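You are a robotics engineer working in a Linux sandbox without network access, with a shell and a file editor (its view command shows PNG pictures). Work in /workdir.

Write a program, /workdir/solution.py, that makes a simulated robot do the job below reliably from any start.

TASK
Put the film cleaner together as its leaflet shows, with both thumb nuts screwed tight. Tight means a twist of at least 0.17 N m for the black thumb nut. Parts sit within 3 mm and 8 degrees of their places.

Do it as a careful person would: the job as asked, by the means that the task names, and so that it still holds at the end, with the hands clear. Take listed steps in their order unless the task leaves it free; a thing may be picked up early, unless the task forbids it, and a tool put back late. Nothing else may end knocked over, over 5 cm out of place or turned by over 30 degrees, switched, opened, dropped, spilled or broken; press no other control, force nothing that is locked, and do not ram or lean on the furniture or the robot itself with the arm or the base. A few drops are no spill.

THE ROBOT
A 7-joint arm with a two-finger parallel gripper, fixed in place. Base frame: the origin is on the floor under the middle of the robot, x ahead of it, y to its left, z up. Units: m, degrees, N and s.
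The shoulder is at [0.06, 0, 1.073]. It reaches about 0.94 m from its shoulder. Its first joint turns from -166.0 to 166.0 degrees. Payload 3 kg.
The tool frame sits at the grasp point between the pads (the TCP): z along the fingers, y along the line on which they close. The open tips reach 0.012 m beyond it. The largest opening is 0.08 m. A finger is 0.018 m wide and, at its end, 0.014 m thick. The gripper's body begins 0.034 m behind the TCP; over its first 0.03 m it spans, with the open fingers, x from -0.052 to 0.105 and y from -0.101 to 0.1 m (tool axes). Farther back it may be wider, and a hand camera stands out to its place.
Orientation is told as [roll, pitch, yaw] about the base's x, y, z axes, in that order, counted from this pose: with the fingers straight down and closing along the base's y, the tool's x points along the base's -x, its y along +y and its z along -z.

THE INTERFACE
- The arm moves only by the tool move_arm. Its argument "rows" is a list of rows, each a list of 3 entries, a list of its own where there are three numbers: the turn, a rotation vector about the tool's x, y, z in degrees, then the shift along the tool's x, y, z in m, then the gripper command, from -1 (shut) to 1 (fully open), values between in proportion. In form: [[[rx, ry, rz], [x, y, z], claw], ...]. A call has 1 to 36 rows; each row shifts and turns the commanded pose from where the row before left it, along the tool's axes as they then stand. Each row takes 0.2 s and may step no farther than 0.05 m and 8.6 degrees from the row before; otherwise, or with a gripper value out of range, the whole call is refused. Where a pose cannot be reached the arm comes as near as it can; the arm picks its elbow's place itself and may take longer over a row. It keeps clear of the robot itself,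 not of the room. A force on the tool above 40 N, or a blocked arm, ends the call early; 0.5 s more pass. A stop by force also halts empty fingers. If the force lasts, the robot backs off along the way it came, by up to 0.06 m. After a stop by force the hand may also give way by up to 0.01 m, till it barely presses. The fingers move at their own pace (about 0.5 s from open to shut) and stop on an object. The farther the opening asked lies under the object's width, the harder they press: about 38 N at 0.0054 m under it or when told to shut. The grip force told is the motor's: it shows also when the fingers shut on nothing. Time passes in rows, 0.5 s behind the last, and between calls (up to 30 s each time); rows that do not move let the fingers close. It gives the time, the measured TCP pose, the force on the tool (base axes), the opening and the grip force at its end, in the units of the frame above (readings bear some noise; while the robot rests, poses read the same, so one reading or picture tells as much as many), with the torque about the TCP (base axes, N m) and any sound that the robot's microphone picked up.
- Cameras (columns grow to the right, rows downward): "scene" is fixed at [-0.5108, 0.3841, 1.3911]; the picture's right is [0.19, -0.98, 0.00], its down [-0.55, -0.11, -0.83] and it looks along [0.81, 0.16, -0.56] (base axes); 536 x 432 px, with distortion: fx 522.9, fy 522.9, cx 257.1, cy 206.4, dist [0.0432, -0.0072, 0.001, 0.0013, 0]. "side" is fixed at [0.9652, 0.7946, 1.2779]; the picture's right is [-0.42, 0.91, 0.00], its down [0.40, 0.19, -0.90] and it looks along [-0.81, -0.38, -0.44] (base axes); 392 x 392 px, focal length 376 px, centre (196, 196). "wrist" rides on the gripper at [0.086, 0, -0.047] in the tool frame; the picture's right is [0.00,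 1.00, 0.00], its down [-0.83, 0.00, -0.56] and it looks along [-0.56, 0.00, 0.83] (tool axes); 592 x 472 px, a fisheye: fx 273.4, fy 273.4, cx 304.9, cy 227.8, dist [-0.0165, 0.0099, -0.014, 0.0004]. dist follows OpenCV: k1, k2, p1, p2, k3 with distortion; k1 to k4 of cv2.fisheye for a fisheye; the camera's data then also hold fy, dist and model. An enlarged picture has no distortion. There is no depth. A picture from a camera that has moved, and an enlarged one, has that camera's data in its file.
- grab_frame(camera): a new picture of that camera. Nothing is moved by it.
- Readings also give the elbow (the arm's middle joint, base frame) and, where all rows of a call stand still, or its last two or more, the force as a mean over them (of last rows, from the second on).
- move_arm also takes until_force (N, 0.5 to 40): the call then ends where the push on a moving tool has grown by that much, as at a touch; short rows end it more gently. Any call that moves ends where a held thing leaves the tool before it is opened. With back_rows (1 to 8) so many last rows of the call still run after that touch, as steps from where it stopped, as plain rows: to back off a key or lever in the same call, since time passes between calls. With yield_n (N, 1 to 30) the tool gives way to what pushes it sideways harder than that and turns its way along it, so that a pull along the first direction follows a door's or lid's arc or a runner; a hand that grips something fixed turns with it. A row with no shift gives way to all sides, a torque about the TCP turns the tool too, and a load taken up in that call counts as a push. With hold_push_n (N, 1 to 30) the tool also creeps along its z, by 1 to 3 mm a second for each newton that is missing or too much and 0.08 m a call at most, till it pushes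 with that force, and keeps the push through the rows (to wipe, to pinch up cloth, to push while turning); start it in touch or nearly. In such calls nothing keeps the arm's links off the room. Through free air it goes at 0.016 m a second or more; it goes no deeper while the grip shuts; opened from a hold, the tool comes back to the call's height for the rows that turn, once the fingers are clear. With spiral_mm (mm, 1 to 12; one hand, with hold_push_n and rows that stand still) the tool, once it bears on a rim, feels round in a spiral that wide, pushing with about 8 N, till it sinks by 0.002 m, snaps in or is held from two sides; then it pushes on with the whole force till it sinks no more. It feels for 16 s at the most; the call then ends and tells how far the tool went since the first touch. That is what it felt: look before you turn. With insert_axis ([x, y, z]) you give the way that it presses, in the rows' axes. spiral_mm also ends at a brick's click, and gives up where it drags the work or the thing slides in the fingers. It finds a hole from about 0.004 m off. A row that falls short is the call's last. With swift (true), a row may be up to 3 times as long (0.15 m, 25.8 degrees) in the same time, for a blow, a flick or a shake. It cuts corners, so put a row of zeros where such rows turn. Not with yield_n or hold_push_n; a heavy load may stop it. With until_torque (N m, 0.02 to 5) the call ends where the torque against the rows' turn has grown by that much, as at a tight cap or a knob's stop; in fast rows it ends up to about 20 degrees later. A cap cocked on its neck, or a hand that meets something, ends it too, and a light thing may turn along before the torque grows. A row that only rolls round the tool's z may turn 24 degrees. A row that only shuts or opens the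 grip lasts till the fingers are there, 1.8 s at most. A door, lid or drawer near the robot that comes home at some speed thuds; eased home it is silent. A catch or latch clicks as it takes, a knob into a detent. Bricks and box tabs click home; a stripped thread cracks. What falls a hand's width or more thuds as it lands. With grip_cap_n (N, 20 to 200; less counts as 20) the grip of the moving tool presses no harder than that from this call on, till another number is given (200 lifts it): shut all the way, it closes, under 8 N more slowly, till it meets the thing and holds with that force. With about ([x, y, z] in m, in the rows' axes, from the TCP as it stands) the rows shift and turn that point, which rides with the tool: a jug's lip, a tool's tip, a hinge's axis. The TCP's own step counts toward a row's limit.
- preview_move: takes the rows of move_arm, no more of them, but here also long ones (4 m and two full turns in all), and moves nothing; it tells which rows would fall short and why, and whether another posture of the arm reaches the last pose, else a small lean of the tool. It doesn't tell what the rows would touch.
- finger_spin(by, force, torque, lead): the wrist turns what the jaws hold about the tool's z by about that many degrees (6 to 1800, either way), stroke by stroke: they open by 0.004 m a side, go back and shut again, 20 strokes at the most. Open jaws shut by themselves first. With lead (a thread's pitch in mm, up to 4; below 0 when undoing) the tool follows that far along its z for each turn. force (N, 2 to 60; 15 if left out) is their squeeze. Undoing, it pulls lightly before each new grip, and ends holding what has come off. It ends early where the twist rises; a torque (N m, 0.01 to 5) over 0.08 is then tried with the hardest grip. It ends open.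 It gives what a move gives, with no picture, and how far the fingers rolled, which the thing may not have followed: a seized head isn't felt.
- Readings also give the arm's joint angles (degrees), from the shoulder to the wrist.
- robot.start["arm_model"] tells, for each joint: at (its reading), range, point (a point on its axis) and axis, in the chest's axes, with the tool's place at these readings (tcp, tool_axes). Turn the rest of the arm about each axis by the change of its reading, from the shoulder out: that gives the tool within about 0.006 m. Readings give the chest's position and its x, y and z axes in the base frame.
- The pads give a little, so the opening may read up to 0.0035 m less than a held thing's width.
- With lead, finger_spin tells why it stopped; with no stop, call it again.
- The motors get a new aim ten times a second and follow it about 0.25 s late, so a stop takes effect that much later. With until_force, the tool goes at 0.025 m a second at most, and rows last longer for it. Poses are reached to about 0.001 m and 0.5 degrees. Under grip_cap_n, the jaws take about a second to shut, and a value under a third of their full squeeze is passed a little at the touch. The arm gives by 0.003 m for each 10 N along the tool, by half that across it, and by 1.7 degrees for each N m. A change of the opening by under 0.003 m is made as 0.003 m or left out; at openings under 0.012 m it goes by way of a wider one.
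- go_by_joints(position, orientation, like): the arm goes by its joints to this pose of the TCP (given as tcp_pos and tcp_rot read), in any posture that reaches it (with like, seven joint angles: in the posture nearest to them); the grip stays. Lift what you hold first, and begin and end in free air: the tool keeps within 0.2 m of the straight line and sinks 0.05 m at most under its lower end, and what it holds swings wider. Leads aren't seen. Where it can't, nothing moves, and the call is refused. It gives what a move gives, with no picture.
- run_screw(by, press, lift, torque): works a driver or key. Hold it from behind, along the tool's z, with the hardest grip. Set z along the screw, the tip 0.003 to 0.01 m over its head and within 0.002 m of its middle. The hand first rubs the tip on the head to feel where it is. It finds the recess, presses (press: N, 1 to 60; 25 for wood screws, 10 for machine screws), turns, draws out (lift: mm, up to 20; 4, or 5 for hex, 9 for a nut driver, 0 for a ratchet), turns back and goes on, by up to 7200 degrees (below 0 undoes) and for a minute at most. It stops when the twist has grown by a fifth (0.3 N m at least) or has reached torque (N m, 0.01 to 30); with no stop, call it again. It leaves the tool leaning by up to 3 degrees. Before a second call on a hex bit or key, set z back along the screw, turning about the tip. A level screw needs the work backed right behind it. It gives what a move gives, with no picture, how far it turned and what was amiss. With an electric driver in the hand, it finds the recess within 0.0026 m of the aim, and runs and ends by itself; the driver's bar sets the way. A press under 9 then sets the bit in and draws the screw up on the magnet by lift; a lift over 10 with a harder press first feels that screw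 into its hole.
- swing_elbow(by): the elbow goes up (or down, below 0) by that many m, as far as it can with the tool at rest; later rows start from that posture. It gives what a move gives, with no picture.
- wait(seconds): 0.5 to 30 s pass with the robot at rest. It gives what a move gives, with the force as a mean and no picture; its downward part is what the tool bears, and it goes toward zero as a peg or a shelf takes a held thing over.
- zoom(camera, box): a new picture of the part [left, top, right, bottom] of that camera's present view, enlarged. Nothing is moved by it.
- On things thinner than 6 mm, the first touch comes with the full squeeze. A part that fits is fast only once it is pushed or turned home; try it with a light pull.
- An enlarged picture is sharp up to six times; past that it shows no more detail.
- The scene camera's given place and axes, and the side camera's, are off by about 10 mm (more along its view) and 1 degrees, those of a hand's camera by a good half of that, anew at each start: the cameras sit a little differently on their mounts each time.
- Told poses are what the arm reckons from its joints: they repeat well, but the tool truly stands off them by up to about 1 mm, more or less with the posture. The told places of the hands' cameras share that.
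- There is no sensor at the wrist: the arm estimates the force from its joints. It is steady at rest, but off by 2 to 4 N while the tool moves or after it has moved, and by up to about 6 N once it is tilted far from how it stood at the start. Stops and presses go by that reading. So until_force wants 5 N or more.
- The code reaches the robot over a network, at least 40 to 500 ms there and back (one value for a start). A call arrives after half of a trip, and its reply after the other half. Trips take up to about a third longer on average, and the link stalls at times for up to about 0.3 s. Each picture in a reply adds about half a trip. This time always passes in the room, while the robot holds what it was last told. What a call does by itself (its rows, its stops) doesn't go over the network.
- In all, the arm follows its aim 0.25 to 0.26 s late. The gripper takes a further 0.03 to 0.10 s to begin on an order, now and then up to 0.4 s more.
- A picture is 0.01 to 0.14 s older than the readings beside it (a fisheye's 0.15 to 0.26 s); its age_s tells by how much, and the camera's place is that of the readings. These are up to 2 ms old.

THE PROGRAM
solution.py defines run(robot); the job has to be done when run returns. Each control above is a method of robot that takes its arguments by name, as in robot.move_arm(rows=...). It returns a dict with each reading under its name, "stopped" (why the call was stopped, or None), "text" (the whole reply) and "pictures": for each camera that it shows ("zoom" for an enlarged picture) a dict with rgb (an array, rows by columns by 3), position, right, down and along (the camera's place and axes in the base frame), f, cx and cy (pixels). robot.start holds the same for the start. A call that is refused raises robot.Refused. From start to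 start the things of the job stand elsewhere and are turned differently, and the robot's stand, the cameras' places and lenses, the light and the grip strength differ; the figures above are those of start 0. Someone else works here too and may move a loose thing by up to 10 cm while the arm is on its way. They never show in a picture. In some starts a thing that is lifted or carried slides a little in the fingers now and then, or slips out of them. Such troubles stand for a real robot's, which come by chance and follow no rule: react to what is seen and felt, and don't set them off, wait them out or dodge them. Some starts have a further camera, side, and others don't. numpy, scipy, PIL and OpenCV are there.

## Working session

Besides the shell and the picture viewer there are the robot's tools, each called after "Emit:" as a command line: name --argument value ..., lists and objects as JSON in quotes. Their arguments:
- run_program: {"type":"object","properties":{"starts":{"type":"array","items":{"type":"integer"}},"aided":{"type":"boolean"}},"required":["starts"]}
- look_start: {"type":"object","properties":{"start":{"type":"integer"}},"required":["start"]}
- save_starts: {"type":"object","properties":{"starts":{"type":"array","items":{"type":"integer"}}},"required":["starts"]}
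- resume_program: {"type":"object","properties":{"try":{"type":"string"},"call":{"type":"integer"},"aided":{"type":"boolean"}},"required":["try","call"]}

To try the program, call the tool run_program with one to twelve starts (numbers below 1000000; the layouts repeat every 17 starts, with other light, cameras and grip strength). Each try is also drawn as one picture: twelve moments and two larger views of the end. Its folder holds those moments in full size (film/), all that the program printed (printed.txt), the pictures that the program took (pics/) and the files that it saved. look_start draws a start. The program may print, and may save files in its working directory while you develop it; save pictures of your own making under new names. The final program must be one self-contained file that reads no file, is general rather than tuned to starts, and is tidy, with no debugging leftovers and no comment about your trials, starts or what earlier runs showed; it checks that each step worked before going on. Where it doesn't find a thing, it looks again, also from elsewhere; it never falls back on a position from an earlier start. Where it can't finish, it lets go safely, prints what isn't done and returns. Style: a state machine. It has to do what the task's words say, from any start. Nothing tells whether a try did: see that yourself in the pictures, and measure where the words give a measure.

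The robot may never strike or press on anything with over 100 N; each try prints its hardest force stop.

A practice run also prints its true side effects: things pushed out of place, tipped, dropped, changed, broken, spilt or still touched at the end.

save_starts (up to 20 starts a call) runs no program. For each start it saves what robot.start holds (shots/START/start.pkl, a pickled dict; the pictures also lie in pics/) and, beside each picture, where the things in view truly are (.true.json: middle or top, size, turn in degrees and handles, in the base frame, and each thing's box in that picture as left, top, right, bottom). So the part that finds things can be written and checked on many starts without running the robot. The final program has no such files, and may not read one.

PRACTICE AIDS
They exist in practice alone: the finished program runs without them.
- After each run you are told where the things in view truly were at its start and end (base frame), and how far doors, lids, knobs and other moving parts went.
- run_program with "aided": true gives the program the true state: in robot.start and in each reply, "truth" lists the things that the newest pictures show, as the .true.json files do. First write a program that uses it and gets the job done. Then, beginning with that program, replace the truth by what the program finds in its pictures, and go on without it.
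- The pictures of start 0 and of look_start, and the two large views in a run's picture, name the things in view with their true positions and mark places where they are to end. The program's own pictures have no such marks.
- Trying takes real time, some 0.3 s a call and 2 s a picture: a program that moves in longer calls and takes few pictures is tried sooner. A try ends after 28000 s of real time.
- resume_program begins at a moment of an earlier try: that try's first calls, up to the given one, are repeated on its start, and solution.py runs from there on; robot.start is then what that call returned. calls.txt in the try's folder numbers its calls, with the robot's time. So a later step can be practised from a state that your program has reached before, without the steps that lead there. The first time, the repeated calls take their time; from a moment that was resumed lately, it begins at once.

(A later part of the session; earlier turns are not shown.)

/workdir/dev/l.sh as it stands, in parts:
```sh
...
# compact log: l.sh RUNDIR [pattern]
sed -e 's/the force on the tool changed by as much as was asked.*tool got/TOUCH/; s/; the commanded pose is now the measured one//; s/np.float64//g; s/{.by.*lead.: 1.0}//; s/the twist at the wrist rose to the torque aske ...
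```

```bash
cd /workdir && for s in 114 119 118 3; do echo == $s; grep -n -B3 -A2 "above 40\|force on the tool\|blocked" runs/034_start$s/log.txt | cut -c1-330; done
```

```text
== 114
140-[275   584]   near 1.00 moved [ 0.8  0.3 -1.4] 0.3 ERR [0.8 1.4 1.1] dyaw -0.1 ttilt 0
141-[277   587]   near 1.00 moved [ 0.8  0.4 -1.3] 0.5 ERR [0.8 1.5 1.2] dyaw -0.1 ttilt 0
142-[277   587] GRIP 6
143:[279   592]    > move_arm {'grip_cap_n': 200} stopped in row 1: the force on the tool passed its limit at 41 N (the readings are from after the stop); the commanded pose is now the measured one None  F [0.5, 0.2, -0.5] gap 0.0282 tcp [ -14.3 -125.3   14.2]
144-[281   593]   held 1.00 moved [-0.0 -1.7  0.9] rot [-0.2 -0.6 -0.3] gap 0.0251 44.8 ERR [0.6 1.3 0.5] dyaw 0.2 ttilt 0
145-[282   596] SEAT 6
--
178-[344   721] SEAT 7
179-[346   725]   held 0.83 moved [ 0.3 -1.1  0.2] rot [-0.1 -0.1  0.0] gap 0.022 45.3 ERR [ 0.4  1.1 -0.6] dyaw -0.8 ttilt 1
180-[346   725]   frame 0.92 [ 0.6  0.2 -0.1] rot [-0.0  0.0 -0.0]
181:[349   731]    > move_arm {'until_force': 5} stopped in row 5: the force on the tool changed by as much as was asked; the commanded pose now lies on the row's line, as far along as the tool got None  F [0.8, 1.2, -0.9] gap 0.0215 tcp [-88.6  -0.7 159.7]
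182-[349   731]   lowered, 0.7 above; err [0.4 0.3 0.7] [ 0.1 -0.1 -0.2] F [ 0.8  1.2 -0.9] [-88.9  -1.0 159.0] z[   0.5   -0.0 -100.0] cam -45
183-[349   731] START_THREAD 7
--
210-[416  1013] SEAT 8
211-[418  1018]   held 0.84 moved [ 0.4 -1.9  0.5] rot [-0.4 -0.2 -0.0] gap 0.0215 44.7 ERR [ 0.7  1.6 -0.5] dyaw -9.2 ttilt 1
212-[418  1018]   frame 0.82 [ 0.9  0.1 -0.1] rot [-0.0  0.0  0.0]
213:[421  1024]    > move_arm {'until_force': 5} stopped in row 5: the force on the tool changed by as much as was asked; the commanded pose now lies on the row's line, as far along as the tool got None  F [0.1, -0.8, -0.7] gap 0.0215 tcp [ 86.9  -0.4 161.0]
214-[421  1024]   lowered, 0.9 above; err [0.1 0.4 0.9] [ 0.1 -0.1  0.0] F [ 0.1 -0.8 -0.7] [ 86.9  -0.7 160.1] z[   0.9    0.3 -100.0] cam -45
215-[421  1024] START_THREAD 8
== 119
195-[387   698] SET_DOWN 5
196-[389   704]    > go_by_joints {'position': [0.078338490021191, 0.5497148422793111, 1.0699121301144423], 'like': [88.09903455730813, 0.5070194201395779, -0.0366313398486211, 118.07683886805319, -0.05656778519456519, 61.44423131656951, -44.964223484491654], 'orientation': [0.0, 0.0, 133.07882609428424]} None None  F [-0.6, -0.
197-[391   707]   held 0.85 moved [1.2 0.7 1.8] rot [-0.0 -0.3 -0.1] gap 0.0163 42.9 ERR [-0.7 -0.6  1.0] dyaw -0.2 ttilt 3
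198:[394   712]    > move_arm {'until_force': 6} stopped in row 5: the force on the tool changed by as much as was asked; the commanded pose now lies on the row's line, as far along as the tool got None  F [-0.7, 1.2, 1.5] gap 0.0163 tcp [ -24.7 -133.1   32.6]
199-[394   712]   lowered, 2.3 above; err [0.1 0.1 2.3] [ 0.0 -0.2 -0.1] F [-0.7  1.2  1.5] [ -24.8 -133.2   30.3] z[-45.2  45.5 -76.7] cam -45
200-[398   716] SURVEY 5
--
252-[502   892] SEAT 7
253-[504   897]   held 0.92 moved [-0.3  0.1 -0.5] rot [-0.2  0.4 -0.1] gap 0.0221 43.4 ERR [-1.6 -0.8  0.6] dyaw -1.9 ttilt 1
254-[504   897]   frame 0.60 [-0.1  0.0  0.0] rot [-0.0 -0.0 -0.0]
255:[507   901]    > move_arm {'until_force': 5} stopped in row 3: the force on the tool changed by as much as was asked; the commanded pose now lies on the row's line, as far along as the tool got None  F [-0.9, -0.1, 3.3] gap 0.0218 tcp [-87.5   0.5 160.8]
256-[507   901]   lowered, 1.7 above; err [-0.2 -0.3  1.7] [0.2 0.2 0.1] F [-0.9 -0.1  3.3] [-87.3   0.8 159.1] z[  -0.0    0.6 -100.0] cam -45
257-[507   901] START_THREAD 7
258-[511   909] SPIN_DOWN 7
259:[514   937]    > finger_spin {'by': 360, 'force': 20, 'torque': 0.22, 'lead': 1.0} the force on the tool passed its limit at 40 N (the readings are from after the stop); the commanded pose is now the measured one None 330.0 F [-0.2, -0.7, 0.5] gap 0.0365 tcp [-87.3   0.9 150.3]
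260-[514   937] TIGHTEN 7
261:[516   941]    > move_arm {} stopped in row 14: the force on the tool passed its limit at 40 N (the readings are from after the stop); the commanded pose is now the measured one None  F [-0.6, -0.1, 2.7] gap 0.0365 tcp [-86.3  -2.4 150.4]
262:[521   945]    > move_arm {'grip_cap_n': 200} stopped in row 1: the force on the tool passed its limit at 44 N (the readings are from after the stop); the commanded pose is now the measured one None  F [-1.7, -0.2, 1.3] gap 0.0221 tcp [-90.1  -1.0 150.3]
263-[550   970]   borne 0.11 [-11.0  -6.0  -1.0  -4.0  -8.0  -3.0  -5.0   3.0   6.0   3.0   4.0  -3.0  -5.0   0.0  11.0   1.0   0.0   4.0 -11.0  -6.0   1.0   3.0  -2.0   0.0  13.0  -3.0  10.0   0.0  -6.0]
264-[550   970] CHECK_SEAT 7
--
308-[650  1270]   held 0.87 moved [-0.2  1.1 -0.5] rot [-0.0 -0.0  0.0] gap 0.023 42.6 ERR [-2.1 -0.1  0.1] dyaw -1.8 ttilt 0
309-[651  1272] SET_DOWN 8
310-[653  1279]   held 1.00 moved [ 0.2 -0.6  0.0] rot [-0.1 -0.2 -0.0] gap 0.023 43.1 ERR [-0.6  0.7 -0.1] dyaw -1.2 ttilt 0
311:[656  1284]    > move_arm {'until_force': 6} stopped in row 5: the force on the tool changed by as much as was asked; the commanded pose now lies on the row's line, as far along as the tool got None  F [-1.5, -0.7, 1.4] gap 0.023 tcp [ -29.4 -130.2   16.0]
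312-[656  1284]   lowered, 0.7 above; err [0.5 0.4 0.7] [-0.0 -0.1  0.1] F [-1.5 -0.7  1.4] [ -29.9 -130.6   15.3] z[ 14.7  14.3 -97.9] cam -135
313-[660  1288] SURVEY 8
--
340-[710  1372] SEAT 8
341-[712  1377]   held 0.86 moved [0.1 0.9 0.1] rot [0.1 0.0 0.0] gap 0.0224 43.1 ERR [-2.0  0.3  0.1] dyaw 11.4 ttilt 0
342-[712  1377]   frame 0.92 [-0.9 -0.5  0.1] rot [ 0.0 -0.0 -0.0]
343:[715  1382]    > move_arm {'until_force': 5} stopped in row 4: the force on the tool changed by as much as was asked; the commanded pose now lies on the row's line, as far along as the tool got None  F [-0.6, 1.3, 0.9] gap 0.0224 tcp [ 87.2   1.2 161.3]
344-[715  1382]   lowered, 1.3 above; err [-0.1  0.6  1.3] [ 0.1 -0.0 -0.2] F [-0.6  1.3  0.9] [ 87.3   0.6 160.0] z[  -0.3   -0.7 -100.0] cam -45
345-[715  1382] START_THREAD 8
== 118
158-[314   541] SEAT 7
159-[316   545]   held 0.82 moved [0.3 0.7 0.3] rot [ 0.1 -0.4  0.1] gap 0.023 40.6 ERR [ 0.1 -1.2  0.0] dyaw 3.8 ttilt 1
160-[316   545]   frame 0.96 [ 0.1 -0.2 -0.1] rot [ 0.0 -0.0  0.0]
161:[319   550]    > move_arm {'until_force': 5} stopped in row 5: the force on the tool changed by as much as was asked; the commanded pose now lies on the row's line, as far along as the tool got None  F [-0.3, 1.3, 0.3] gap 0.023 tcp [-87.8  -0.0 159.7]
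162-[319   550]   lowered, 0.8 above; err [-0.0 -0.3  0.8] [-0.0  0.2 -0.0] F [-0.3  1.3  0.3] [-87.8   0.2 158.9] z[   0.7   -0.7 -100.0] cam -45
163-[319   550] START_THREAD 7
--
190-[385   809] SEAT 8
191-[387   814]   held 0.86 moved [0.3 0.8 0.2] rot [ 0.1 -0.3  0.2] gap 0.0228 41.0 ERR [-0.3 -0.5  0.3] dyaw 5.6 ttilt 0
192-[387   814]   frame 0.83 [0.2 0.3 0.0] rot [-0.0  0.0  0.0]
193:[390   819]    > move_arm {'until_force': 5} stopped in row 5: the force on the tool changed by as much as was asked; the commanded pose now lies on the row's line, as far along as the tool got None  F [-0.6, 1.1, 0.4] gap 0.0228 tcp [ 88.4   0.8 160.4]
194-[390   819]   lowered, 1.0 above; err [0.1 0.0 1.0] [-0.1 -0.3  0.3] F [-0.6  1.1  0.4] [ 88.2   0.8 159.4] z[  -0.1   -0.1 -100.0] cam -45
195-[390   819] START_THREAD 8
196-[394   826] SPIN_DOWN 8
197:[397   834]    > finger_spin {'by': 360, 'force': 20, 'torque': 0.22, 'lead': 1.0} the force on the tool passed its limit at 40 N (the readings are from after the stop); the commanded pose is now the measured one None 0.0 F [-2.0, -1.3, -1.2] gap 0.0236 tcp [ 88.5  -0.0 152.4]
198-[397   834] TIGHTEN 8
199-[438   873]   borne 0.15 [-22.0 -14.0 -22.0 -17.0 -16.0  -7.0  -9.0  -7.0 -11.0 -13.0  -9.0 -13.0  -2.0  -3.0  -3.0  -7.0 -18.0  -9.0 -17.0  -8.0  -8.0  -5.0  -5.0  -9.0 -19.0 -12.0  -4.0 -17.0 -12.0 -14.0 -12.0 -18.0 -12.0
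== 3
86-[170   297]   held 0.91 moved [ 0.0 -0.1  0.1] rot [-0.0  0.5  0.2] gap 0.007 34.2 ERR [-0.5 -0.7  0.9] dyaw 0.1 ttilt 6
87-[171   301] SET_DOWN 3
88-[173   311]   held 1.00 moved [-1.1  1.4 -0.3] rot [ 0.1  0.1 -0.9] gap 0.007 34.2 ERR [-0.2 -0.9  1.0] dyaw 0.7 ttilt 14
89:[176   318]    > move_arm {'until_force': 6} stopped in row 5: the force on the tool changed by as much as was asked; the commanded pose now lies on the row's line, as far along as the tool got None  F [-2.5, -0.3, 1.9] gap 0.007 tcp [ -95.4 -128.3   16.8]
90-[176   318]   lowered, 1.3 above; err [-0.3 -0.6  1.3] [-0.2  0.1  0.4] F [-2.5 -0.3  1.9] [ -95.1 -127.8   15.5] z[  9.5  -4.5 -99.4] cam -0
91-[180   322] SURVEY 3
--
177-[353   617] SEAT 7
178-[355   621]   held 0.85 moved [-0.4  1.0 -0.6] rot [0.1 0.3 0.1] gap 0.0226 33.8 ERR [-0.8 -2.5  1.2] dyaw 3.6 ttilt 0
179-[355   621]   frame 0.87 [-0.3 -0.2  0.0] rot [ 0.0 -0.0  0.0]
180:[357   624]    > move_arm {'until_force': 5} stopped in row 4: the force on the tool changed by as much as was asked; the commanded pose now lies on the row's line, as far along as the tool got None  F [-1.9, -1.1, 3.4] gap 0.0226 tcp [-86.7   1.0 163.9]
181:[358   625]    > move_arm {'until_force': 5} stopped in row 3: the force on the tool changed by as much as was asked; the commanded pose now lies on the row's line, as far along as the tool got None  F [-1.6, -1.3, 3.7] gap 0.0226 tcp [-86.7   0.9 163.9]
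182-[358   625]   lowered, 5.3 above; err [0.0 0.1 5.3] [-0.0 -0.3 -0.2] F [-1.6 -1.3  3.7] [-86.7   0.8 158.6] z[  -0.6    0.2 -100.0] cam -45
183-[358   625] START_THREAD 7
--
224-[451   930]   held 0.87 moved [ 0.4 -0.2  0.5] rot [ 0.0 -0.3 -0.2] gap 0.0226 33.5 ERR [ 0.1 -0.6 -0.1] dyaw -2.0 ttilt 0
225-[452   932] SET_DOWN 8
226-[454   939]   held 0.97 moved [0.6 1.4 0.7] rot [ 0.2 -0.2 -0.0] gap 0.0226 34.4 ERR [-0.8 -1.0  0.3] dyaw -1.8 ttilt 1
227:[457   944]    > move_arm {'until_force': 6} stopped in row 5: the force on the tool changed by as much as was asked; the commanded pose now lies on the row's line, as far along as the tool got None  F [-3.8, 2.0, 3.3] gap 0.0226 tcp [ -27.2 -127.9   16.9]
228-[457   944]   lowered, 0.5 above; err [1.0 0.1 0.5] [-0.0 -0.0  0.2] F [-3.8  2.0  3.3] [ -28.2 -128.0   16.4] z[ -9.9 -35.3 -93.0] cam -105
229-[461   948] SURVEY 8
--
257-[514  1037] SEAT 8
258-[516  1042]   held 0.89 moved [0.6 0.6 0.7] rot [-0.1 -0.7  0.0] gap 0.0222 33.8 ERR [-1.5 -1.0  0.4] dyaw 0.8 ttilt 1
259-[516  1042]   frame 0.77 [-0.5  0.0  0.0] rot [-0.0 -0.0 -0.0]
260:[519  1047]    > move_arm {'until_force': 5} stopped in row 4: the force on the tool changed by as much as was asked; the commanded pose now lies on the row's line, as far along as the tool got None  F [-2.4, 1.5, 1.8] gap 0.0215 tcp [ 89.1  -0.1 160.8]
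261-[519  1047]   lowered, 0.8 above; err [ 0.1 -1.1  0.8] [ 0.1  0.3 -0.5] F [-2.4  1.5  1.8] [ 89.0   0.9 160.0] z[   0.4   -0.4 -100.0] cam -75
262-[519  1047] START_THREAD 8
263-[523  1054] SPIN_DOWN 8
264:[526  1073]    > finger_spin {'by': 360, 'force': 20, 'torque': 0.22, 'lead': 1.0} the force on the tool passed its limit at 40 N (the readings are from after the stop); the commanded pose is now the measured one None 140.0 F [-1.6, -2.0, 1.8] gap 0.0237 tcp [ 88.4   1.0 150.8]
265-[526  1073] TIGHTEN 8
266-[567  1109]   borne 0.10 [ -5.0  -5.0  -3.0  -1.0  -4.0   2.0   8.0   8.0   5.0   3.0   0.0   0.0  -3.0  -1.0  -2.0   1.0  -7.0  -4.0 -10.0  -6.0  -6.0  -2.0   0.0  -5.0   4.0  -3.0   0.0   2.0   1.0  -7.0  -7.0  -4.0   3.0
```

```bash
cd /workdir && sed -n 252,285p runs/034_start119/log.txt | cut -c1-260 | sed 's/{.by.*lead.: 1.0}//'; grep -E "^(50[4-9]|51[0-9]|52[0-3]) " runs/034_start119/joints.txt; echo; grep -E "^(39[0-9]) " runs/034_start118/joints.txt; echo; grep -E "^(52[0-8]) " runs/034_start3/joints.txt; grep -n "def find_held" -A32 src/d1_find.py
```

```text
[502   892] SEAT 7
[504   897]   held 0.92 moved [-0.3  0.1 -0.5] rot [-0.2  0.4 -0.1] gap 0.0221 43.4 ERR [-1.6 -0.8  0.6] dyaw -1.9 ttilt 1
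[504   897]   frame 0.60 [-0.1  0.0  0.0] rot [-0.0 -0.0 -0.0]
[507   901]    > move_arm {'until_force': 5} stopped in row 3: the force on the tool changed by as much as was asked; the commanded pose now lies on the row's line, as far along as the tool got None  F [-0.9, -0.1, 3.3] gap 0.0218 tcp [-87.5   0.5 160.8]
[507   901]   lowered, 1.7 above; err [-0.2 -0.3  1.7] [0.2 0.2 0.1] F [-0.9 -0.1  3.3] [-87.3   0.8 159.1] z[  -0.0    0.6 -100.0] cam -45
[507   901] START_THREAD 7
[511   909] SPIN_DOWN 7
[514   937]    > finger_spin  the force on the tool passed its limit at 40 N (the readings are from after the stop); the commanded pose is now the measured one None 330.0 F [-0.2, -0.7, 0.5] gap 0.0365 tcp [
[514   937] TIGHTEN 7
[516   941]    > move_arm {} stopped in row 14: the force on the tool passed its limit at 40 N (the readings are from after the stop); the commanded pose is now the measured one None  F [-0.6, -0.1, 2.7] gap 0.0365 tcp [-86.3  -2.4 150.4]
[521   945]    > move_arm {'grip_cap_n': 200} stopped in row 1: the force on the tool passed its limit at 44 N (the readings are from after the stop); the commanded pose is now the measured one None  F [-1.7, -0.2, 1.3] gap 0.0221 tcp [-90.1  -1.0 150.3]
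[550   970]   borne 0.11 [-11.0  -6.0  -1.0  -4.0  -8.0  -3.0  -5.0   3.0   6.0   3.0   4.0  -3.0  -5.0   0.0  11.0   1.0   0.0   4.0 -11.0  -6.0   1.0   3.0  -2.0   0.0  13.0  -3.0  10.0   0.0  -6.0]
[550   970] CHECK_SEAT 7
[556   978]   frame 0.97 [-0.1 -0.1 -0.0] rot [ 0.0 -0.0  0.0]
[556   978]   frame 0.86 [0.1 0.0 0.2] rot [ 0.0  0.0 -0.0]
[556   978]   seat black 0.96 off [-0.1 -0.0  4.6] askew 0.2 ERR [-1.2 -1.1  0.0] dyaw 0.6 ttilt 0
[556   978] SPIN_DOWN 7
[561  1016]    > finger_spin  None None 360.0 F [-0.7, -0.3, 1.2] gap 0.0374 tcp [-87.8   1.3 153.6]
[563  1046]    > finger_spin  None None 360.0 F [-0.1, 1.6, 0.9] gap 0.0374 tcp [-87.7   1.4 153.5]
[565  1076]    > finger_spin  None None 360.0 F [0.0, -0.2, 1.9] gap 0.0374 tcp [-87.8   1.2 152.9]
[567  1107]    > finger_spin  None None 360.0 F [-1.1, 0.3, 0.1] gap 0.0371 tcp [-87.6   1.2 154.0]
[569  1133]    > finger_spin  the twist at the wrist rose to the torque asked for None 195.0 F [0.3, -0.7, 1.4] gap 0.0368 tcp [-87.8   1.1 154.0]
[569  1133] TIGHTEN 7
[590  1154]   borne 0.32 [ 9.0  2.0 -9.0 -5.0 -1.0 -9.0  3.0 14.0 13.0 17.0 28.0 28.0 33.0 36.0]
[590  1154] CHECK_SEAT 7
[594  1162]    > go_by_joints {'position': [0.052691777904713286, 0.5499767630026283, 1.0699121301144423], 'like': [90.77114033183123, 0.507019420139555, -0.03663133984815917, 118.07683886805316, -0.056567785194571514, 61.444231316569564, -44.96422348449169], 
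[599  1171]   frame 0.93 [-0.6  0.3 -0.0] rot [-0.0 -0.0 -0.0]
[599  1171]   frame 1.00 [-0.0 -0.1 -0.0] rot [ 0.0 -0.0  0.0]
[599  1171]   seat black 0.99 off [ 0.1 -0.4  0.1] askew 0.3 ERR [-0.9 -1.5  0.5] dyaw 1.9 ttilt 0
[599  1171] SURVEY 8
[608  1184]   found 1 in 4 views 1.7s: black [ 140 -156    7]
[608  1184] PLAN 8
[608  1184] EXAMINE 8
[613  1198]   lie 0.97 rank 0 [ 141.2 -155.0    7.9] yaw 23.7 xz 0.2 tilt 0.3 ERR [-1.1  0.1  0.8] dyaw 0.0 ttilt 0 1.1s
505 move_arm [ 84.1  14.3  10.9 124.8  -4.0  40.7 -37.8] elbow [  61.0  157.2 1359.1] tcp [ 12.0 559.5 918.7] [ -0.3  -0.5 135.4]
506 move_arm [ 84.3  16.0  10.7 124.9  -5.0  39.0 -36.6] elbow [  60.9  166.0 1354.0] tcp [ 11.3 559.6 903.4] [ -0.4  -0.2 135.1]
507 move_arm [ 84.3  16.3  10.7 124.9  -5.1  38.8 -36.5] elbow [  61.1  167.1 1352.9] tcp [ 11.4 559.4 900.7] [ -0.4  -0.1 135.1]
508 move_arm [ 84.3  16.4  10.7 124.9  -5.1  38.7 -36.5] elbow [  61.1  167.1 1352.9] tcp [ 11.4 559.4 900.7] [ -0.4  -0.2 135.0]
509 move_arm [ 99.1  16.2  -4.0 124.9   1.4  38.7  94.3] elbow [  39.1  165.9 1354.0] tcp [ 10.6 559.8 900.4] [ 0.3 -0.2 -0.1]
510 move_arm [ 99.1  16.2  -4.0 124.8   1.4  38.8  94.2] elbow [  39.1  166.0 1352.9] tcp [ 10.6 559.7 900.3] [ 0.2 -0.2  0.0]
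511 move_arm [ 99.1  16.2  -4.0 124.8   1.4  38.8  94.2] elbow [  39.1  166.0 1352.9] tcp [ 10.6 559.8 900.4] [ 0.2 -0.2  0.0]
512 move_arm [ 99.1  16.2  -4.0 124.8   1.4  38.8  94.2] elbow [  39.1  166.0 1352.9] tcp [ 10.6 559.8 900.4] [ 0.2 -0.2  0.0]
513 move_arm [ 78.2  18.0  16.8 124.8  -7.9  38.2 -39.8] elbow [  72.0  173.9 1348.9] tcp [ 10.9 559.0 890.7] [  0.2  -0.2 140.3]
514 finger_spin [ 66.3  19.8  28.6 124.6 -14.4  38.6 -30.8] elbow [  93.9  176.0 1345.9] tcp [ 11.6 559.8 890.2] [  0.2  -0.4 135.5]
515 move_arm [ 66.3  19.8  28.6 124.6 -14.3  38.5 -30.7] elbow [  93.9  176.0 1345.9] tcp [ 11.7 559.9 890.2] [  0.2  -0.4 135.4]
516 move_arm [  50.0   24.0   45.0  124.5  -25.5   41.0 -112.8] elbow [ 132.0  176.9 1338.0] tcp [ 12.6 556.5 890.3] [  -0.2   -0.3 -134.9]
517 move_arm [  50.3   23.9   44.8  124.5  -25.3   40.9 -111.4] elbow [ 131.1  176.8 1338.0] tcp [ 12.5 556.4 890.3] [  -0.2   -0.3 -136.5]
518 move_arm [  50.5   23.8   44.5  124.5  -25.1   40.8 -110.1] elbow [ 131.1  176.8 1338.0] tcp [ 12.5 556.4 890.3] [  -0.2   -0.3 -138.0]
519 move_arm [  50.7   23.7   44.3  124.6  -24.9   40.8 -108.8] elbow [ 129.9  176.8 1339.0] tcp [ 12.7 556.4 890.3] [  -0.2   -0.3 -139.4]
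520 move_arm [  50.9   23.6   44.0  124.6  -24.7   40.7 -107.4] elbow [ 128.9  176.0 1339.0] tcp [ 12.7 556.4 890.3] [  -0.2   -0.3 -140.9]
521 move_arm [  51.4   23.9   44.0  124.2  -24.9   40.9 -107.2] elbow [ 129.0  177.9 1338.2] tcp [  8.8 557.9 890.2] [  -0.2   -0.2 -140.6]
522 move_arm [  51.4   23.9   44.0  124.1  -24.9   41.1 -107.2] elbow [ 129.0  177.9 1338.2] tcp [  8.9 558.0 890.3] [  -0.1   -0.3 -140.6]
523 move_arm [  51.8   23.8   43.7  124.1  -24.6   41.0 -105.2] elbow [ 128.0  177.8 1338.1] tcp [  8.9 558.1 890.3] [  -0.1   -0.4 -142.8]

390 move_arm [ 49.7  12.5  25.8 132.1  -8.5  36.9 -53.0] elbow [ 124.0  130.8 1365.0] tcp [188.1 509.7 900.5] [  0.2  -0.3 134.8]
391 move_arm [ 49.7  12.6  25.8 132.0  -8.6  36.9 -53.0] elbow [ 124.0  130.8 1365.0] tcp [188.1 509.7 900.4] [  0.2  -0.3 134.8]
392 move_arm [ 64.3  11.5  11.5 132.2  -3.5  36.6  78.3] elbow [ 107.0  135.1 1366.1] tcp [187.2 510.0 900.3] [0.0 0.2 0.1]
393 move_arm [ 64.3  11.5  11.5 132.2  -3.5  36.6  78.3] elbow [ 107.0  136.0 1366.1] tcp [187.2 510.0 900.3] [0.0 0.2 0.1]
394 move_arm [ 64.3  11.5  11.5 132.2  -3.5  36.6  78.3] elbow [ 106.9  135.0 1366.0] tcp [187.2 510.1 900.3] [0.0 0.2 0.1]
395 move_arm [ 64.3  11.5  11.5 132.2  -3.5  36.6  78.3] elbow [ 106.9  135.0 1366.0] tcp [187.2 510.1 900.3] [0.0 0.2 0.1]
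396 move_arm [ 48.1  13.7  27.2 132.2 -10.4  36.0 -37.5] elbow [ 129.9  134.0 1363.0] tcp [188.4 509.0 892.4] [  0.1  -0.1 120.7]
397 finger_spin [ 48.1  13.7  27.3 132.2 -10.4  36.1 -37.5] elbow [ 129.0  133.9 1362.9] tcp [188.2 508.9 892.5] [  0.2  -0.1 120.6]
398 move_arm [ 48.1  13.7  27.3 132.2 -10.4  36.1 -37.5] elbow [ 130.0  134.0 1363.0] tcp [188.3 508.9 892.5] [  0.2  -0.1 120.6]
399 move_arm [  31.3   17.1   43.8  131.7  -19.5   37.6 -136.1] elbow [ 157.8  127.0 1357.0] tcp [188.1 509.2 892.5] [   0.1   -0.1 -134.4]

520 move_arm [ 37.0   5.9  36.9 141.5  -7.1  34.5 -25.8] elbow [ 108.0   98.0 1381.1] tcp [188.4 458.7 900.5] [ -0.2   0.6 105.5]
521 move_arm [ 46.5   5.3  27.8 141.6  -5.5  33.8 108.2] elbow [ 102.0  100.1 1380.9] tcp [186.8 460.3 900.2] [  0.1  -0.6 -29.4]
522 move_arm [ 46.5   5.4  27.8 141.5  -5.5  33.9 108.3] elbow [ 103.0  101.0 1380.9] tcp [186.8 460.3 900.1] [  0.0  -0.6 -29.5]
523 move_arm [ 46.5   5.4  27.8 141.5  -5.5  33.9 108.3] elbow [ 103.0  101.0 1380.9] tcp [186.9 460.4 900.2] [  0.0  -0.6 -29.5]
524 move_arm [ 46.5   5.4  27.8 141.5  -5.5  33.9 108.3] elbow [ 103.0  101.0 1380.9] tcp [186.9 460.4 900.2] [  0.0  -0.6 -29.5]
525 move_arm [ 34.0   7.5  39.7 141.9  -8.9  32.8 -38.5] elbow [ 116.9  101.9 1378.1] tcp [186.4 458.0 891.1] [  0.2   0.2 119.5]
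526 finger_spin [ 28.9   8.7  44.5 141.3 -11.2  33.5 -76.4] elbow [ 125.0  102.1 1376.0] tcp [187.7 459.8 890.5] [  0.5   0.1 159.0]
527 move_arm [ 28.9   8.7  44.5 141.3 -11.2  33.5 -76.4] elbow [ 125.0  102.1 1376.0] tcp [187.6 459.8 890.5] [  0.5   0.1 159.0]
528 move_arm [  12.6   13.0   60.2  140.8  -20.1   35.1 -175.1] elbow [ 153.1   93.9 1372.0] tcp [187.4 459.6 890.5] [  0.0  -0.7 -96.0]
222:def find_held(view, held, tool, hidden):
223-    """A part in the fingers, which may have slid or swung between the pads."""
224-    kind, spread = held.kind, (0.0006, 0.001, 0.0006, 1.5, 2, 1.5)
225-    find, = pinpoint([view], kind, [tool @ held.pose], hidden, (0.003, 0.0015, 0.003), spread, tool)
226-    spread = (0.003, 0.001, 0.003, 1.5, 2, 1.5)
227-    swings = [tool @ turn(Y, pitch) @ held.pose for pitch in np.arange(-30, 31, 5 if kind in SMALL else 2)]
228-    slid = best_of(pinpoint([view], kind, swings, hidden, (0.010, 0.0015, 0.008), spread, tool, 4))
229-    return slid if slid.score > find.score + 0.06 else find
230-
231-
232-def find_near(views, part, hidden):
233-    """A part that is about where it was seen before."""
234-    poses = [about(part.pose[:3, 3], yaw) @ part.pose for yaw in (0, -2, 2, -4, 4)]
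235-    return best_of(pinpoint(views, part.kind, poses, hidden, (0.007, 0.007, 0.003), (0.004, 0.004, 0.001, 1.5, 1.5, 3)))
236-
237-
238-def find_seated(views, kind, seat, hidden):
239-    """A part in or a little above its seat."""
240-    poses = [raised(seat, 0.003) @ turn(Z, yaw) for yaw in ((0, 10, 20) if kind is NUT else (0,))]
241-    return best_of(pinpoint(views, kind, poses, hidden, (0.003, 0.003, 0.006), (0.003, 0.003, 0.005, 4, 4, 4), seat))
242-
243-
244-class FingerEdges:
245-    """Some sharp edges of the fingers, which tie the camera's mount to the tool."""
246-
247-    def __init__(self, gap):
248-        ends = np.vstack([(FINGER_EDGES + gap / 2 * Y) * [1, side, 1] for side in (-1, 1)])
249-        self.points = np.linspace(ends[:, 0], ends[:, 1], 14)[1:-1].reshape(-1, 3)
250-        self.tangents = np.tile(unit(ends[:, 1] - ends[:, 0]), (12, 1))
251-
252-    def outline(self, _eye):
253-        return self.points, self.tangents, np.zeros_like(self.points), np.zeros(len(self.points), bool)
254-
```

```bash
cd /workdir && for d in runs/034_start* runs/027_start5[2479] ; do echo $d $(grep finger_spin $d/log.txt | sed -E 's/.*lead.: 1.0\} (.{9}).* ([0-9.]+) F.*gap (\S+) tcp \[ *(\S+) +(\S+) +(\S+)\]/\6/' | tr '\n' ' '); done
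```

```text
runs/034_start10 152.1 152.6 153.1 153.4 153.6 153.6 153.5 154.3 153.4 153.7 154.1 153.1
runs/034_start101 150.6 154.1 153.6 153.5 153.9 153.5 151.4 153.8 153.6 152.7 154.1 153.6
runs/034_start104 154.2 153.5 153.8 154.4 153.8 154.5 152.5 152.5 154.1 153.3 154.0 154.0
runs/034_start110 152.1 153.5 152.6 153.5 153.7 154.4 152.7 153.7 154.4 153.9 153.9 153.9
runs/034_start114 152.3 153.8 153.2 153.1 154.0 152.7 152.8 153.4 153.2 153.3 153.2 153.5
runs/034_start115 152.1 153.2 153.0 154.1 153.6 154.5
runs/034_start117 152.4 153.8 153.7 153.4 153.4 153.8 153.5 153.8 153.4 152.9 153.4 152.8
runs/034_start118 152.3 153.7 153.9 153.4 153.6 154.2 152.4 153.8 152.7 153.3 153.1 153.7 153.5
runs/034_start119 150.3 153.6 153.5 152.9 154.0 154.0 152.5 152.6 153.6 153.2 154.3 153.5
runs/034_start3 151.7 153.6 154.0 153.4 153.6 153.9 150.8 154.2 153.3 152.8 154.1 153.4 154.3
runs/034_start51 151.4 153.7 153.7 152.5 153.2 153.4 152.4 153.9 154.0 152.9 153.4 153.7
runs/027_start52 152.6 153.5 153.4 153.4 153.5 153.8 150.5 153.5 153.6 152.6 154.1 153.6
runs/027_start54 153.3 153.3 153.4 153.3 152.9 153.7 152.3 153.4 153.8 154.4 152.6 154.0
runs/027_start57 150.8 153.1 153.3 153.2 153.6 153.5 154.5 150.1 154.5 153.3 152.6 154.0 153.0
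runs/027_start59 151.4 153.2 152.6 153.6 153.4 153.5 152.1 153.7 154.0 153.5 153.7 153.5
```

```bash
cd /workdir && show(){ n=$(grep -n "$2" runs/$1/log.txt | head -1 | cut -d: -f1); mkdir -p /tmp/x; sed -n "$((n-$3)),$((n+$4))p" runs/$1/log.txt > /tmp/x/log.txt; echo "== $1"; bash dev/l.sh /tmp/x . 200; }; show 034_start110 "met something" 12 18; show 034_start3 "not seen in the fingers" 12 16; show 034_start117 "does not go in" 34 22; grep -n "symmetr" src/b_models.py
```

```text
== 034_start110
[373 773] found 1 in 4 views 0.4s: black [375 216 7]
[378 788] lie 0.97 rank 0 [372.3 215.7 7.7] yaw 51.6 xz -0.2 tilt 0.2 ERR [-0.0 -1.2 0.2] dyaw -7.6 ttilt 0 0.9s
[378 788] task black seats=False cost 6.4 play 16 w 24 hold [-1.2 -0.8 11.3] tool [372.2 214.4 19.0] z[ 4.4 50.8 -86.0] cam -80 0.6s
[382 796] near 0.99 moved [-0.2 0.3 0.4] 4.6 ERR [-0.2 -0.9 0.6] dyaw -2.9 ttilt 0
[384 797] near 0.84 moved [-0.6 2.3 -1.1] 4.0 ERR [-0.6 1.1 -0.9] dyaw -3.6 ttilt 0
[385 800] > move_arm {'until_force': 9} stopped in row 11: TOUCH F [1.1, -2.1, 1.6] gap 0.04 tcp [366.9 217.0 19.0]
[385 800] !! Setback('the hand met something on its way to the thumb nut')
[396 818] found 1 in 4 views 0.4s: black [374 216 7]
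[400 828] lie 0.69 rank 0 [372.3 215.1 7.0] yaw 59.7 xz -0.1 tilt 0.5 ERR [-0.1 -1.8 -0.5] dyaw 0.5 ttilt 0 1.1s
[400 828] task black seats=False cost 5.4 play 16 w 23 hold [-1.3 -0.3 8.3] tool [371.9 213.8 15.4] z[ 13.8 47.8 -86.8] cam -105 0.5s
[404 836] near 0.99 moved [0.4 1.7 0.8] 3.5 ERR [ 0.3 -0.1 0.3] dyaw -3.0 ttilt 0
[406 838] near 0.99 moved [0.5 2.5 0.3] 3.4 ERR [ 0.4 0.7 -0.2] dyaw -2.9 ttilt 0
[410 843] held 0.96 moved [-0.4 -0.1 -0.9] rot [ 0.0 1.9 -0.0] gap 0.0229 31.6 ERR [ 0.8 0.1 -0.5] dyaw -3.0 ttilt 0
[413 854] held 0.96 moved [0.2 0.1 0.2] rot [-0.0 0.4 0.0] gap 0.0229 32.0 ERR [-0.5 -0.7 -0.2] dyaw -2.1 ttilt 2
[416 858] > move_arm {'until_force': 6} stopped in row 5: TOUCH F [-1.3, -1.1, 0.0] gap 0.0229 tcp [ -28.9 -130.8 15.6]
[416 858] lowered, 0.9 above; err [-0.3 -0.0 0.9] [-0.2 -0.0 -0.1] F [-0.1 -1.7 0.0] [ -28.7 -130.7 14.7] z[-46.3 26.7 -84.5] cam -30
== 034_start3
[411 859] found 1 in 4 views 1.9s: black [123 55 8]
[415 870] lie 0.88 rank 0 [122.0 55.4 7.9] yaw 15.8 xz -0.3 tilt 0.7 ERR [-0.7 -1.8 0.6] dyaw 1.7 ttilt 0 1.1s
[415 870] task black seats=False cost 4.8 play 16 w 23 hold [ 0.8 -0.2 8.6] tool [122.9 55.5 16.5] z[-31.1 -1.5 -95.0] cam 1 0.6s
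[419 878] near 0.97 moved [-0.7 -0.0 0.1] 2.0 ERR [-1.3 -1.8 0.7] dyaw -0.2 ttilt 0
[421 880] near 0.95 moved [-0.9 -0.0 -0.1] 1.9 ERR [-1.5 -1.8 0.5] dyaw -0.2 ttilt 0
[425 884] held 0.23 moved [-5.5 -0.1 -2.7] rot [ 0.0 -30.1 0.0] gap 0.0222 34.2 ERR [-6.2 0.3 3.3] dyaw 3.7 ttilt 0
[425 884] !! Setback('the thumb nut is not seen in the fingers')
[437 902] found 1 in 4 views 0.5s: black [123 54 7]
[441 915] lie 0.92 rank 0 [121.6 53.9 7.4] yaw 5.7 xz 0.1 tilt 0.2 ERR [-1.1 -1.3 0.1] dyaw -6.3 ttilt 0 1.1s
[441 915] task black seats=False cost 5.8 play 16 w 23 hold [ 0.9 -0.3 8.5] tool [122.6 53.8 15.9] z[-35.2 5.5 -93.4] cam 171 0.8s
[445 924] near 0.91 moved [0.2 0.7 0.3] 4.6 ERR [-0.9 -0.6 0.4] dyaw -1.7 ttilt 0
[447 925] near 0.91 moved [0.2 0.5 0.4] 3.6 ERR [-0.9 -0.7 0.5] dyaw -2.7 ttilt 0
[451 930] held 0.87 moved [ 0.4 -0.2 0.5] rot [ 0.0 -0.3 -0.2] gap 0.0226 33.5 ERR [ 0.1 -0.6 -0.1] dyaw -2.0 ttilt 0
[454 939] held 0.97 moved [0.6 1.4 0.7] rot [ 0.2 -0.2 -0.0] gap 0.0226 34.4 ERR [-0.8 -1.0 0.3] dyaw -1.8 ttilt 1
[457 944] > move_arm {'until_force': 6} stopped in row 5: TOUCH F [-3.8, 2.0, 3.3] gap 0.0226 tcp [ -27.2 -127.9 16.9]
== 034_start117
[222 400] held 0.98 moved [ 0.3 -0.1 0.4] rot [ 0.1 -0.1 -0.1] gap 0.021 43.0 ERR [-0.7 0.2 -0.2] dyaw 0.2 ttilt 0
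[222 400] frame 0.70 [0.1 0.4 0.0] rot [-0.0 -0.0 0.0]
[225 405] lowered, 0.7 above; err [0.5 0.2 0.7] [ 0.0 -0.1 -0.2] F [-1.2 2.3 2.8] [ 62.1 0.2 130.2] z[ -1.7 0.1 -100.0] cam -0
[234 420] frame 0.83 [ 0.0 0.1 -0.1] rot [-0.0 0.0 0.0]
[234 420] frame 0.78 [-0.0 -0.2 -0.0] rot [ 0.0 0.0 -0.0]
[234 420] seat red 0.83 off [ 0.6 1.6 -0.1] askew 1.2 ERR [0.5 0.7 0.5] dyaw 0.0 ttilt 1
[243 432] found 3 in 4 views 3.0s: yellow [-43 141 4] | black [-12 -92 8] | black [299 -6 9]
[243 432] task yellow seats=True cost 3.8 play 16 w 26 hold [91.0 0.0 10.7] tool [-134.3 139.5 14.8] z[ 0.0 0.0 -100.0] cam -179 0.2s
[247 442] near 1.00 moved [0.0 0.1 0.4] 0.1 ERR [ 0.5 -0.5 0.1] dyaw 0.2 ttilt 0
[249 444] near 1.00 moved [ 0.5 0.2 -0.4] 0.3 ERR [ 1.0 -0.4 -0.6] dyaw 0.2 ttilt 0
[253 449] held 1.00 moved [-0.0 0.4 0.1] rot [ 0.1 0.0 -0.3] gap 0.0256 43.2 ERR [ 1.3 0.1 -0.3] dyaw 0.4 ttilt 0
[256 459] held 1.00 moved [ 0.3 -0.1 0.3] rot [-0.1 -0.4 0.0] gap 0.0256 42.6 ERR [-1.4 -0.2 -0.1] dyaw -0.4 ttilt 0
[256 459] frame 0.83 [ 0.2 -0.0 -0.0] rot [ 0.0 0.0 -0.0]
[258 462] > move_arm {'until_force': 12} stopped in row 4: TOUCH F [0.6, 1.9, 1.5] gap 0.0256 tcp [ 91.7 0.3 162.3]
[258 462] lowered, 16.8 above; err [ 0.8 0.4 16.8] [-0.1 0.1 -0.1] F [0.6 1.9 1.5] [ 90.9 -0.1 145.4] z[ 0.7 0.1 -100.0] cam -0
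[261 464] held 1.00 moved [-0.1 -0.1 -0.8] rot [ 0.0 -0.5 -0.0] gap 0.0256 42.8 ERR [-1.7 0.4 -0.8] dyaw 0.1 ttilt 0
[261 464] frame 0.82 [ 0.1 0.1 -0.0] rot [ 0.0 0.0 -0.0]
[263 467] > move_arm {'until_force': 12} stopped in row 4: TOUCH F [0.4, -0.8, 0.5] gap 0.0256 tcp [ 91.2 0.5 162.2]
[263 467] lowered, 16.7 above; err [ 0.4 0.6 16.7] [ 0.1 -0.1 -0.2] F [ 0.4 -0.8 0.5] [ 90.8 -0.1 145.5] z[ 1.6 0.1 -100.0] cam -0
[266 469] held 1.00 moved [-0.2 0.1 -1.1] rot [-0.1 -0.5 0.0] gap 0.0256 42.8 ERR [-2.1 0.1 -0.8] dyaw -0.3 ttilt 0
[266 469] frame 0.80 [ 0.1 -0.1 -0.0] rot [ 0.0 0.0 -0.0]
[268 472] > move_arm {'until_force': 12} stopped in row 4: TOUCH F [0.8, -0.2, 1.7] gap 0.0256 tcp [ 91.3 0.3 162.3]
[268 472] lowered, 17.1 above; err [ 0.4 0.4 17.1] [-0.0 -0.1 -0.2] F [ 0.8 -0.2 1.7] [ 90.9 -0.1 145.2] z[ 2.5 0.4 -100.0] cam -0
[271 475] held 1.00 moved [ 0.2 -0.5 -0.3] rot [-0.1 -0.3 0.0] gap 0.0256 43.6 ERR [-2.2 0.0 -0.9] dyaw -0.3 ttilt 0
[271 475] frame 0.77 [0.2 0.3 0.0] rot [ 0.0 0.0 -0.0]
[273 478] > move_arm {'until_force': 12} stopped in row 4: TOUCH F [0.2, 3.0, 1.6] gap 0.0256 tcp [ 91.0 0.2 162.3]
[273 478] lowered, 17.0 above; err [ 0.3 0.4 17.0] [-0.1 0.0 -0.2] F [0.2 3.0 1.6] [ 90.7 -0.2 145.3] z[ 3.0 0.6 -100.0] cam -0
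[274 479] !! Setback('the bridge does not go in')
[277 482] held 0.99 moved [ 0.1 0.4 -0.3] rot [ 0.0 -0.3 -0.1] gap 0.0256 42.6 ERR [-1.4 -0.3 -0.4] dyaw -0.3 ttilt 1
[277 482] frame 0.80 [ 0.2 0.1 -0.0] rot [ 0.0 0.0 -0.0]
[280 486] lowered, 0.6 above; err [-1.2 0.1 0.6] [ 0.3 -0.3 0.2] F [-7.8 0.9 2.2] [ 90.6 -0.2 145.4] z[ 3.5 0.5 -99.9] cam -0
[289 498] frame 0.85 [0.9 0.4 0.6] rot [ 0.0 0.0 -0.0]
[289 498] frame 0.74 [ 0.0 -0.5 -0.0] rot [-0.0 0.0 -0.0]
[289 498] seat yellow 0.94 off [ 1.0 -0.2 0.3] askew 0.3 ERR [-0.0 -0.1 1.0] dyaw -0.2 ttilt 0
[294 506] > go_by_joints {'position': [0.35596837610900833, 0.4637000135548394, 1.069632086894275], 'like': [57.446811165741, 0.5006043998293912, -0.021113625857006893, 118.17946027600388, -0.03095648
[301 514] found 2 in 4 views 1.9s: black [-12 -92 7] | black [298 -8 8]
[305 528] lie 0.74 rank 0 [-11.5 -91.6 8.0] yaw 11.6 xz -0.1 tilt 1.0 ERR [0.5 0.5 0.7] dyaw -11.4 ttilt 0 1.1s
[305 528] task black seats=True cost 0.0 play 16 w 23 hold [0.0 0.0 8.7] tool [-11.5 -91.5 16.7] z[ 0.1 -1.7 -100.0] cam -93 0.4s
[309 535] near 0.92 moved [ 0.2 -1.2 0.1] 3.0 ERR [ 0.7 -0.7 0.8] dyaw -8.5 ttilt 0
[311 536] near 0.92 moved [ 0.2 -1.2 0.2] 1.7 ERR [ 0.7 -0.7 0.9] dyaw -13.0 ttilt 0
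[315 541] held 0.94 moved [ 0.2 -1.1 0.3] rot [-0.4 -0.4 -0.0] gap 0.0231 42.4 ERR [ 0.3 -0.2 -0.3] dyaw -12.0 ttilt 0
102:    def __init__(self, name, colour, count, shape, pinches, rests, symmetries):
104:        self.pinches, self.rests, self.symmetries = pinches, rests, symmetries
116:    symmetries = [turn(Z, yaw) @ turn(X, lean) for yaw in (0, 180) for lean in range(-60, 61, 5)]
118:                [Rest(np.eye(4), 0, 30, HALF_ROUND)], symmetries)
```

```bash
cd /workdir && sed -n 92,184p src/b_models.py; for d in runs/0{20,21,23,27,34}_start*; do [ -f $d/log.txt ] && awk -v d=$d '/task /{k=$4; if(k=="task")k=$5} /\] (SEAT|SET_DOWN) /{st=$(NF-1)} /lowered,/{match($0,/lowered, [0-9.-]+/); v=substr($0,RSTART+9,RLENGTH-9)+0; if(v>3.5) print d,st,k,v}' $d/log.txt; done
```

```text
Pinch = namedtuple("Pinch", "axis width spot cost")
# A way for a part to lie on the bench: how it is turned, a rank that grows with the work of getting
# it the right way up, how far off it may be set down (degrees), and the yaws that look different.
Rest = namedtuple("Rest", "pose rank slack yaws")
HALF_ROUND, ALL_ROUND = range(0, 180, 12), range(0, 360, 12)


class Kind:
    """One sort of part. The core is a cloud of points within its coloured body."""

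    def __init__(self, name, colour, count, shape, pinches, rests, symmetries):
        self.name, self.colour, self.count, self.shape = name, colour, count, shape
        self.pinches, self.rests, self.symmetries = pinches, rests, symmetries
        body = Shape(shape.solids[:1], 0.003)
        middle, half = (body.high + body.low) / 2, (body.high - body.low) / 2
        self.core = middle + (body.skin - middle) * (1 - 0.0025 / half)


def roll_kind(colour, radius):
    places = [(along, 2 * radius) for along in (0.0, 0.012, 0.021, 0.032, 0.043)] + [(0.066, 0.008)]
    pinches = [Pinch(turn(X, lean)[:3, 1], width, along * X + turn(X, lean)[:3, 2] * high,
                     0.02 * abs(lean) + 700 * along ** 2 + 200 * high)
               for lean in (0, -5, 5, -10, 10, -14, 14) for reach, width in places
               for along in {reach, -reach} for high in (0.0, 0.003, 0.0055)]
    symmetries = [turn(Z, yaw) @ turn(X, lean) for yaw in (0, 180) for lean in range(-60, 61, 5)]
    return Kind(f"{colour} roll", colour, 2, roll_shape(radius), pinches,
                [Rest(np.eye(4), 0, 30, HALF_ROUND)], symmetries)


def small_pinches(shape, yaws, flats, heights):
    """Pinches all round a small part; square ones on its flats are much preferred."""
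    pinches = []
    for yaw, lean in itertools.product(yaws, (0, -7, 7, -14, 14)):
        forward, axis, _ = (turn(Z, yaw) @ turn(X, lean))[:3, :3].T
        askew = 1.0 * (yaw % flats != 0) + 0.12 * abs(lean)
        spots = itertools.product([0.0], heights[:2]) if askew else \
            itertools.product((0.0, -0.005, 0.005, -0.009, 0.009), heights)
        pinches += [Pinch(axis, np.ptp(shape.corners @ axis), aside * forward + high * Z,
                          askew + 150 * abs(aside) + 100 * abs(high - heights[0])) for aside, high in spots]
    return pinches + [Pinch(Z, shape.high[2] - shape.low[2], spot, 2.0) for spot in ring(0.004, 0.0, 4)]


def block_kind():
    shape = Shape([box(both(0.0085), both(0.011), (0.0, 0.012)),
                   box((0.0055, 0.0085), both(0.011), (-0.006, 0.0)),
                   box((-0.0085, -0.0055), both(0.011), (-0.006, 0.0)),
                   box(both(0.004), both(0.004), (-0.012, 0.0))])
    pinches = small_pinches(shape, range(0, 180, 15), 90, (0.010, 0.013, 0.006, 0.002, -0.002))
    rests = [Rest(np.eye(4), 0, 3, HALF_ROUND), Rest(turn(X, 180), 3, 0, HALF_ROUND)]
    for sign, yaws in ((1, ALL_ROUND), (-1, ())):
        rests += [Rest(turn(Y, sign * 90), 1, 20, yaws), Rest(turn(X, sign * 40.6), 1, 0, yaws),
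                  Rest(turn(X, sign * 90), 2, 20, yaws)]
    return Kind("pressure block", "red", 2, shape, pinches, rests, [turn(Z, 0), turn(Z, 180)])


def bridge_kind():
    shape = Shape([box(both(0.099), both(0.013), both(0.004))]
                  + [mouth(0.0035, z, (x, 0.0)) for x in both(STUD_X) for z in both(0.004)])
    places = [along for reach in (0.015, 0.03, 0.05, 0.07, 0.091) for along in both(reach)]
    pinches = [Pinch(Y, 0.026, np.array([along, 0.0, high]), 400 * along ** 2 + 200 * (high - 0.006))
               for along in places for high in (0.006, 0.008)]
    pinches += [Pinch(turn(X, lean)[:3, 2], 0.008, np.array([along, aside, 0.0]), 1 + 400 * along ** 2)
                for along in places for aside in both(0.007) for lean in (0, -10, 10)]
    return Kind("bridge", "yellow", 1, shape, pinches, [Rest(np.eye(4), 0, 68, HALF_ROUND)],
                [turn(Z, 0), turn(Z, 180)])


def nut_kind():
    shape = Shape([post([(0.012, -0.0025), (0.012, 0.0075)], sides=12),
                   post([(0.007, -0.0075), (0.007, -0.0025)], sides=12)]
                  + [mouth(0.0033, z, steel=True) for z in both(0.0075)])
    pinches = small_pinches(shape, range(15, 180, 30), 15, (0.006, 0.009, 0.002, -0.003, -0.006))
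    rests = [Rest(np.eye(4), 0, 20, (0, 10, 20)), Rest(turn(X, 180), 3, 0, (0, 10, 20))]
    for yaw in range(15, 360, 30):
        yaws = ALL_ROUND if yaw == 15 else ()
        rests += [Rest(turn(X, 90) @ turn(Z, yaw), 2, 18, yaws), Rest(turn(X, 46) @ turn(Z, yaw), 1, 0, yaws)]
    return Kind("thumb nut", "black", 2, shape, pinches, rests,
                [turn(Z, yaw) for yaw in range(0, 360, 30)])


WHITE_ROLL, BLUE_ROLL = roll_kind("white", 0.013), roll_kind("blue", 0.011)
BLOCK, BRIDGE, NUT = block_kind(), bridge_kind(), nut_kind()
ROLLS, SMALL = (BLUE_ROLL, WHITE_ROLL), (BLOCK, NUT)
KINDS = (*ROLLS, BRIDGE, *SMALL)

Part = namedtuple("Part", "kind pose")

# The leaflet's steps: each part with its place on the frame.
STEPS = [Part(WHITE_ROLL, shift(z=0.031)), Part(BLUE_ROLL, shift(z=0.055)),
         Part(BLUE_ROLL, shift(z=0.077)), Part(WHITE_ROLL, shift(z=0.101)),
         Part(BLOCK, shift(-UPRIGHT_X, 0.0, 0.117)), Part(BLOCK, shift(UPRIGHT_X, 0.0, 0.117)),
         Part(BRIDGE, shift(z=PILLAR_TOP + 0.004)),
         Part(NUT, shift(-STUD_X, 0.0, 0.1455)), Part(NUT, shift(STUD_X, 0.0, 0.1455))]
runs/021_start21 SEAT black 5.4
runs/021_start21 SEAT black 5.6
runs/021_start30 SEAT black 4.4
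runs/023_start38 SEAT black 3.8
runs/023_start39 SEAT white 6.2
runs/023_start39 SEAT black 4.9
runs/027_start59 SEAT blue 6.2
runs/027_start59 SEAT black 5.3
runs/027_start60 SEAT black 4.1
runs/027_start62 SEAT black 5.3
runs/027_start63 SEAT red 6.1
runs/027_start63 SEAT yellow 4.2
runs/027_start63 SEAT black 4.7
runs/027_start63 SEAT black 4.9
runs/027_start66 SEAT white 6.6
runs/027_start66 SEAT black 4.7
runs/027_start66 SEAT black 5.2
runs/034_start101 SEAT black 5.7
runs/034_start104 SEAT black 4.4
runs/034_start110 SEAT blue 6.1
runs/034_start110 SEAT yellow 17.1
runs/034_start110 SEAT black 5.6
runs/034_start117 SEAT yellow 16.8
runs/034_start117 SEAT yellow 16.7
runs/034_start117 SEAT yellow 17.1
runs/034_start117 SEAT yellow 17
runs/034_start3 SEAT black 5.3
runs/034_start51 SEAT white 77.8
runs/034_start51 SEAT black 4.6
```

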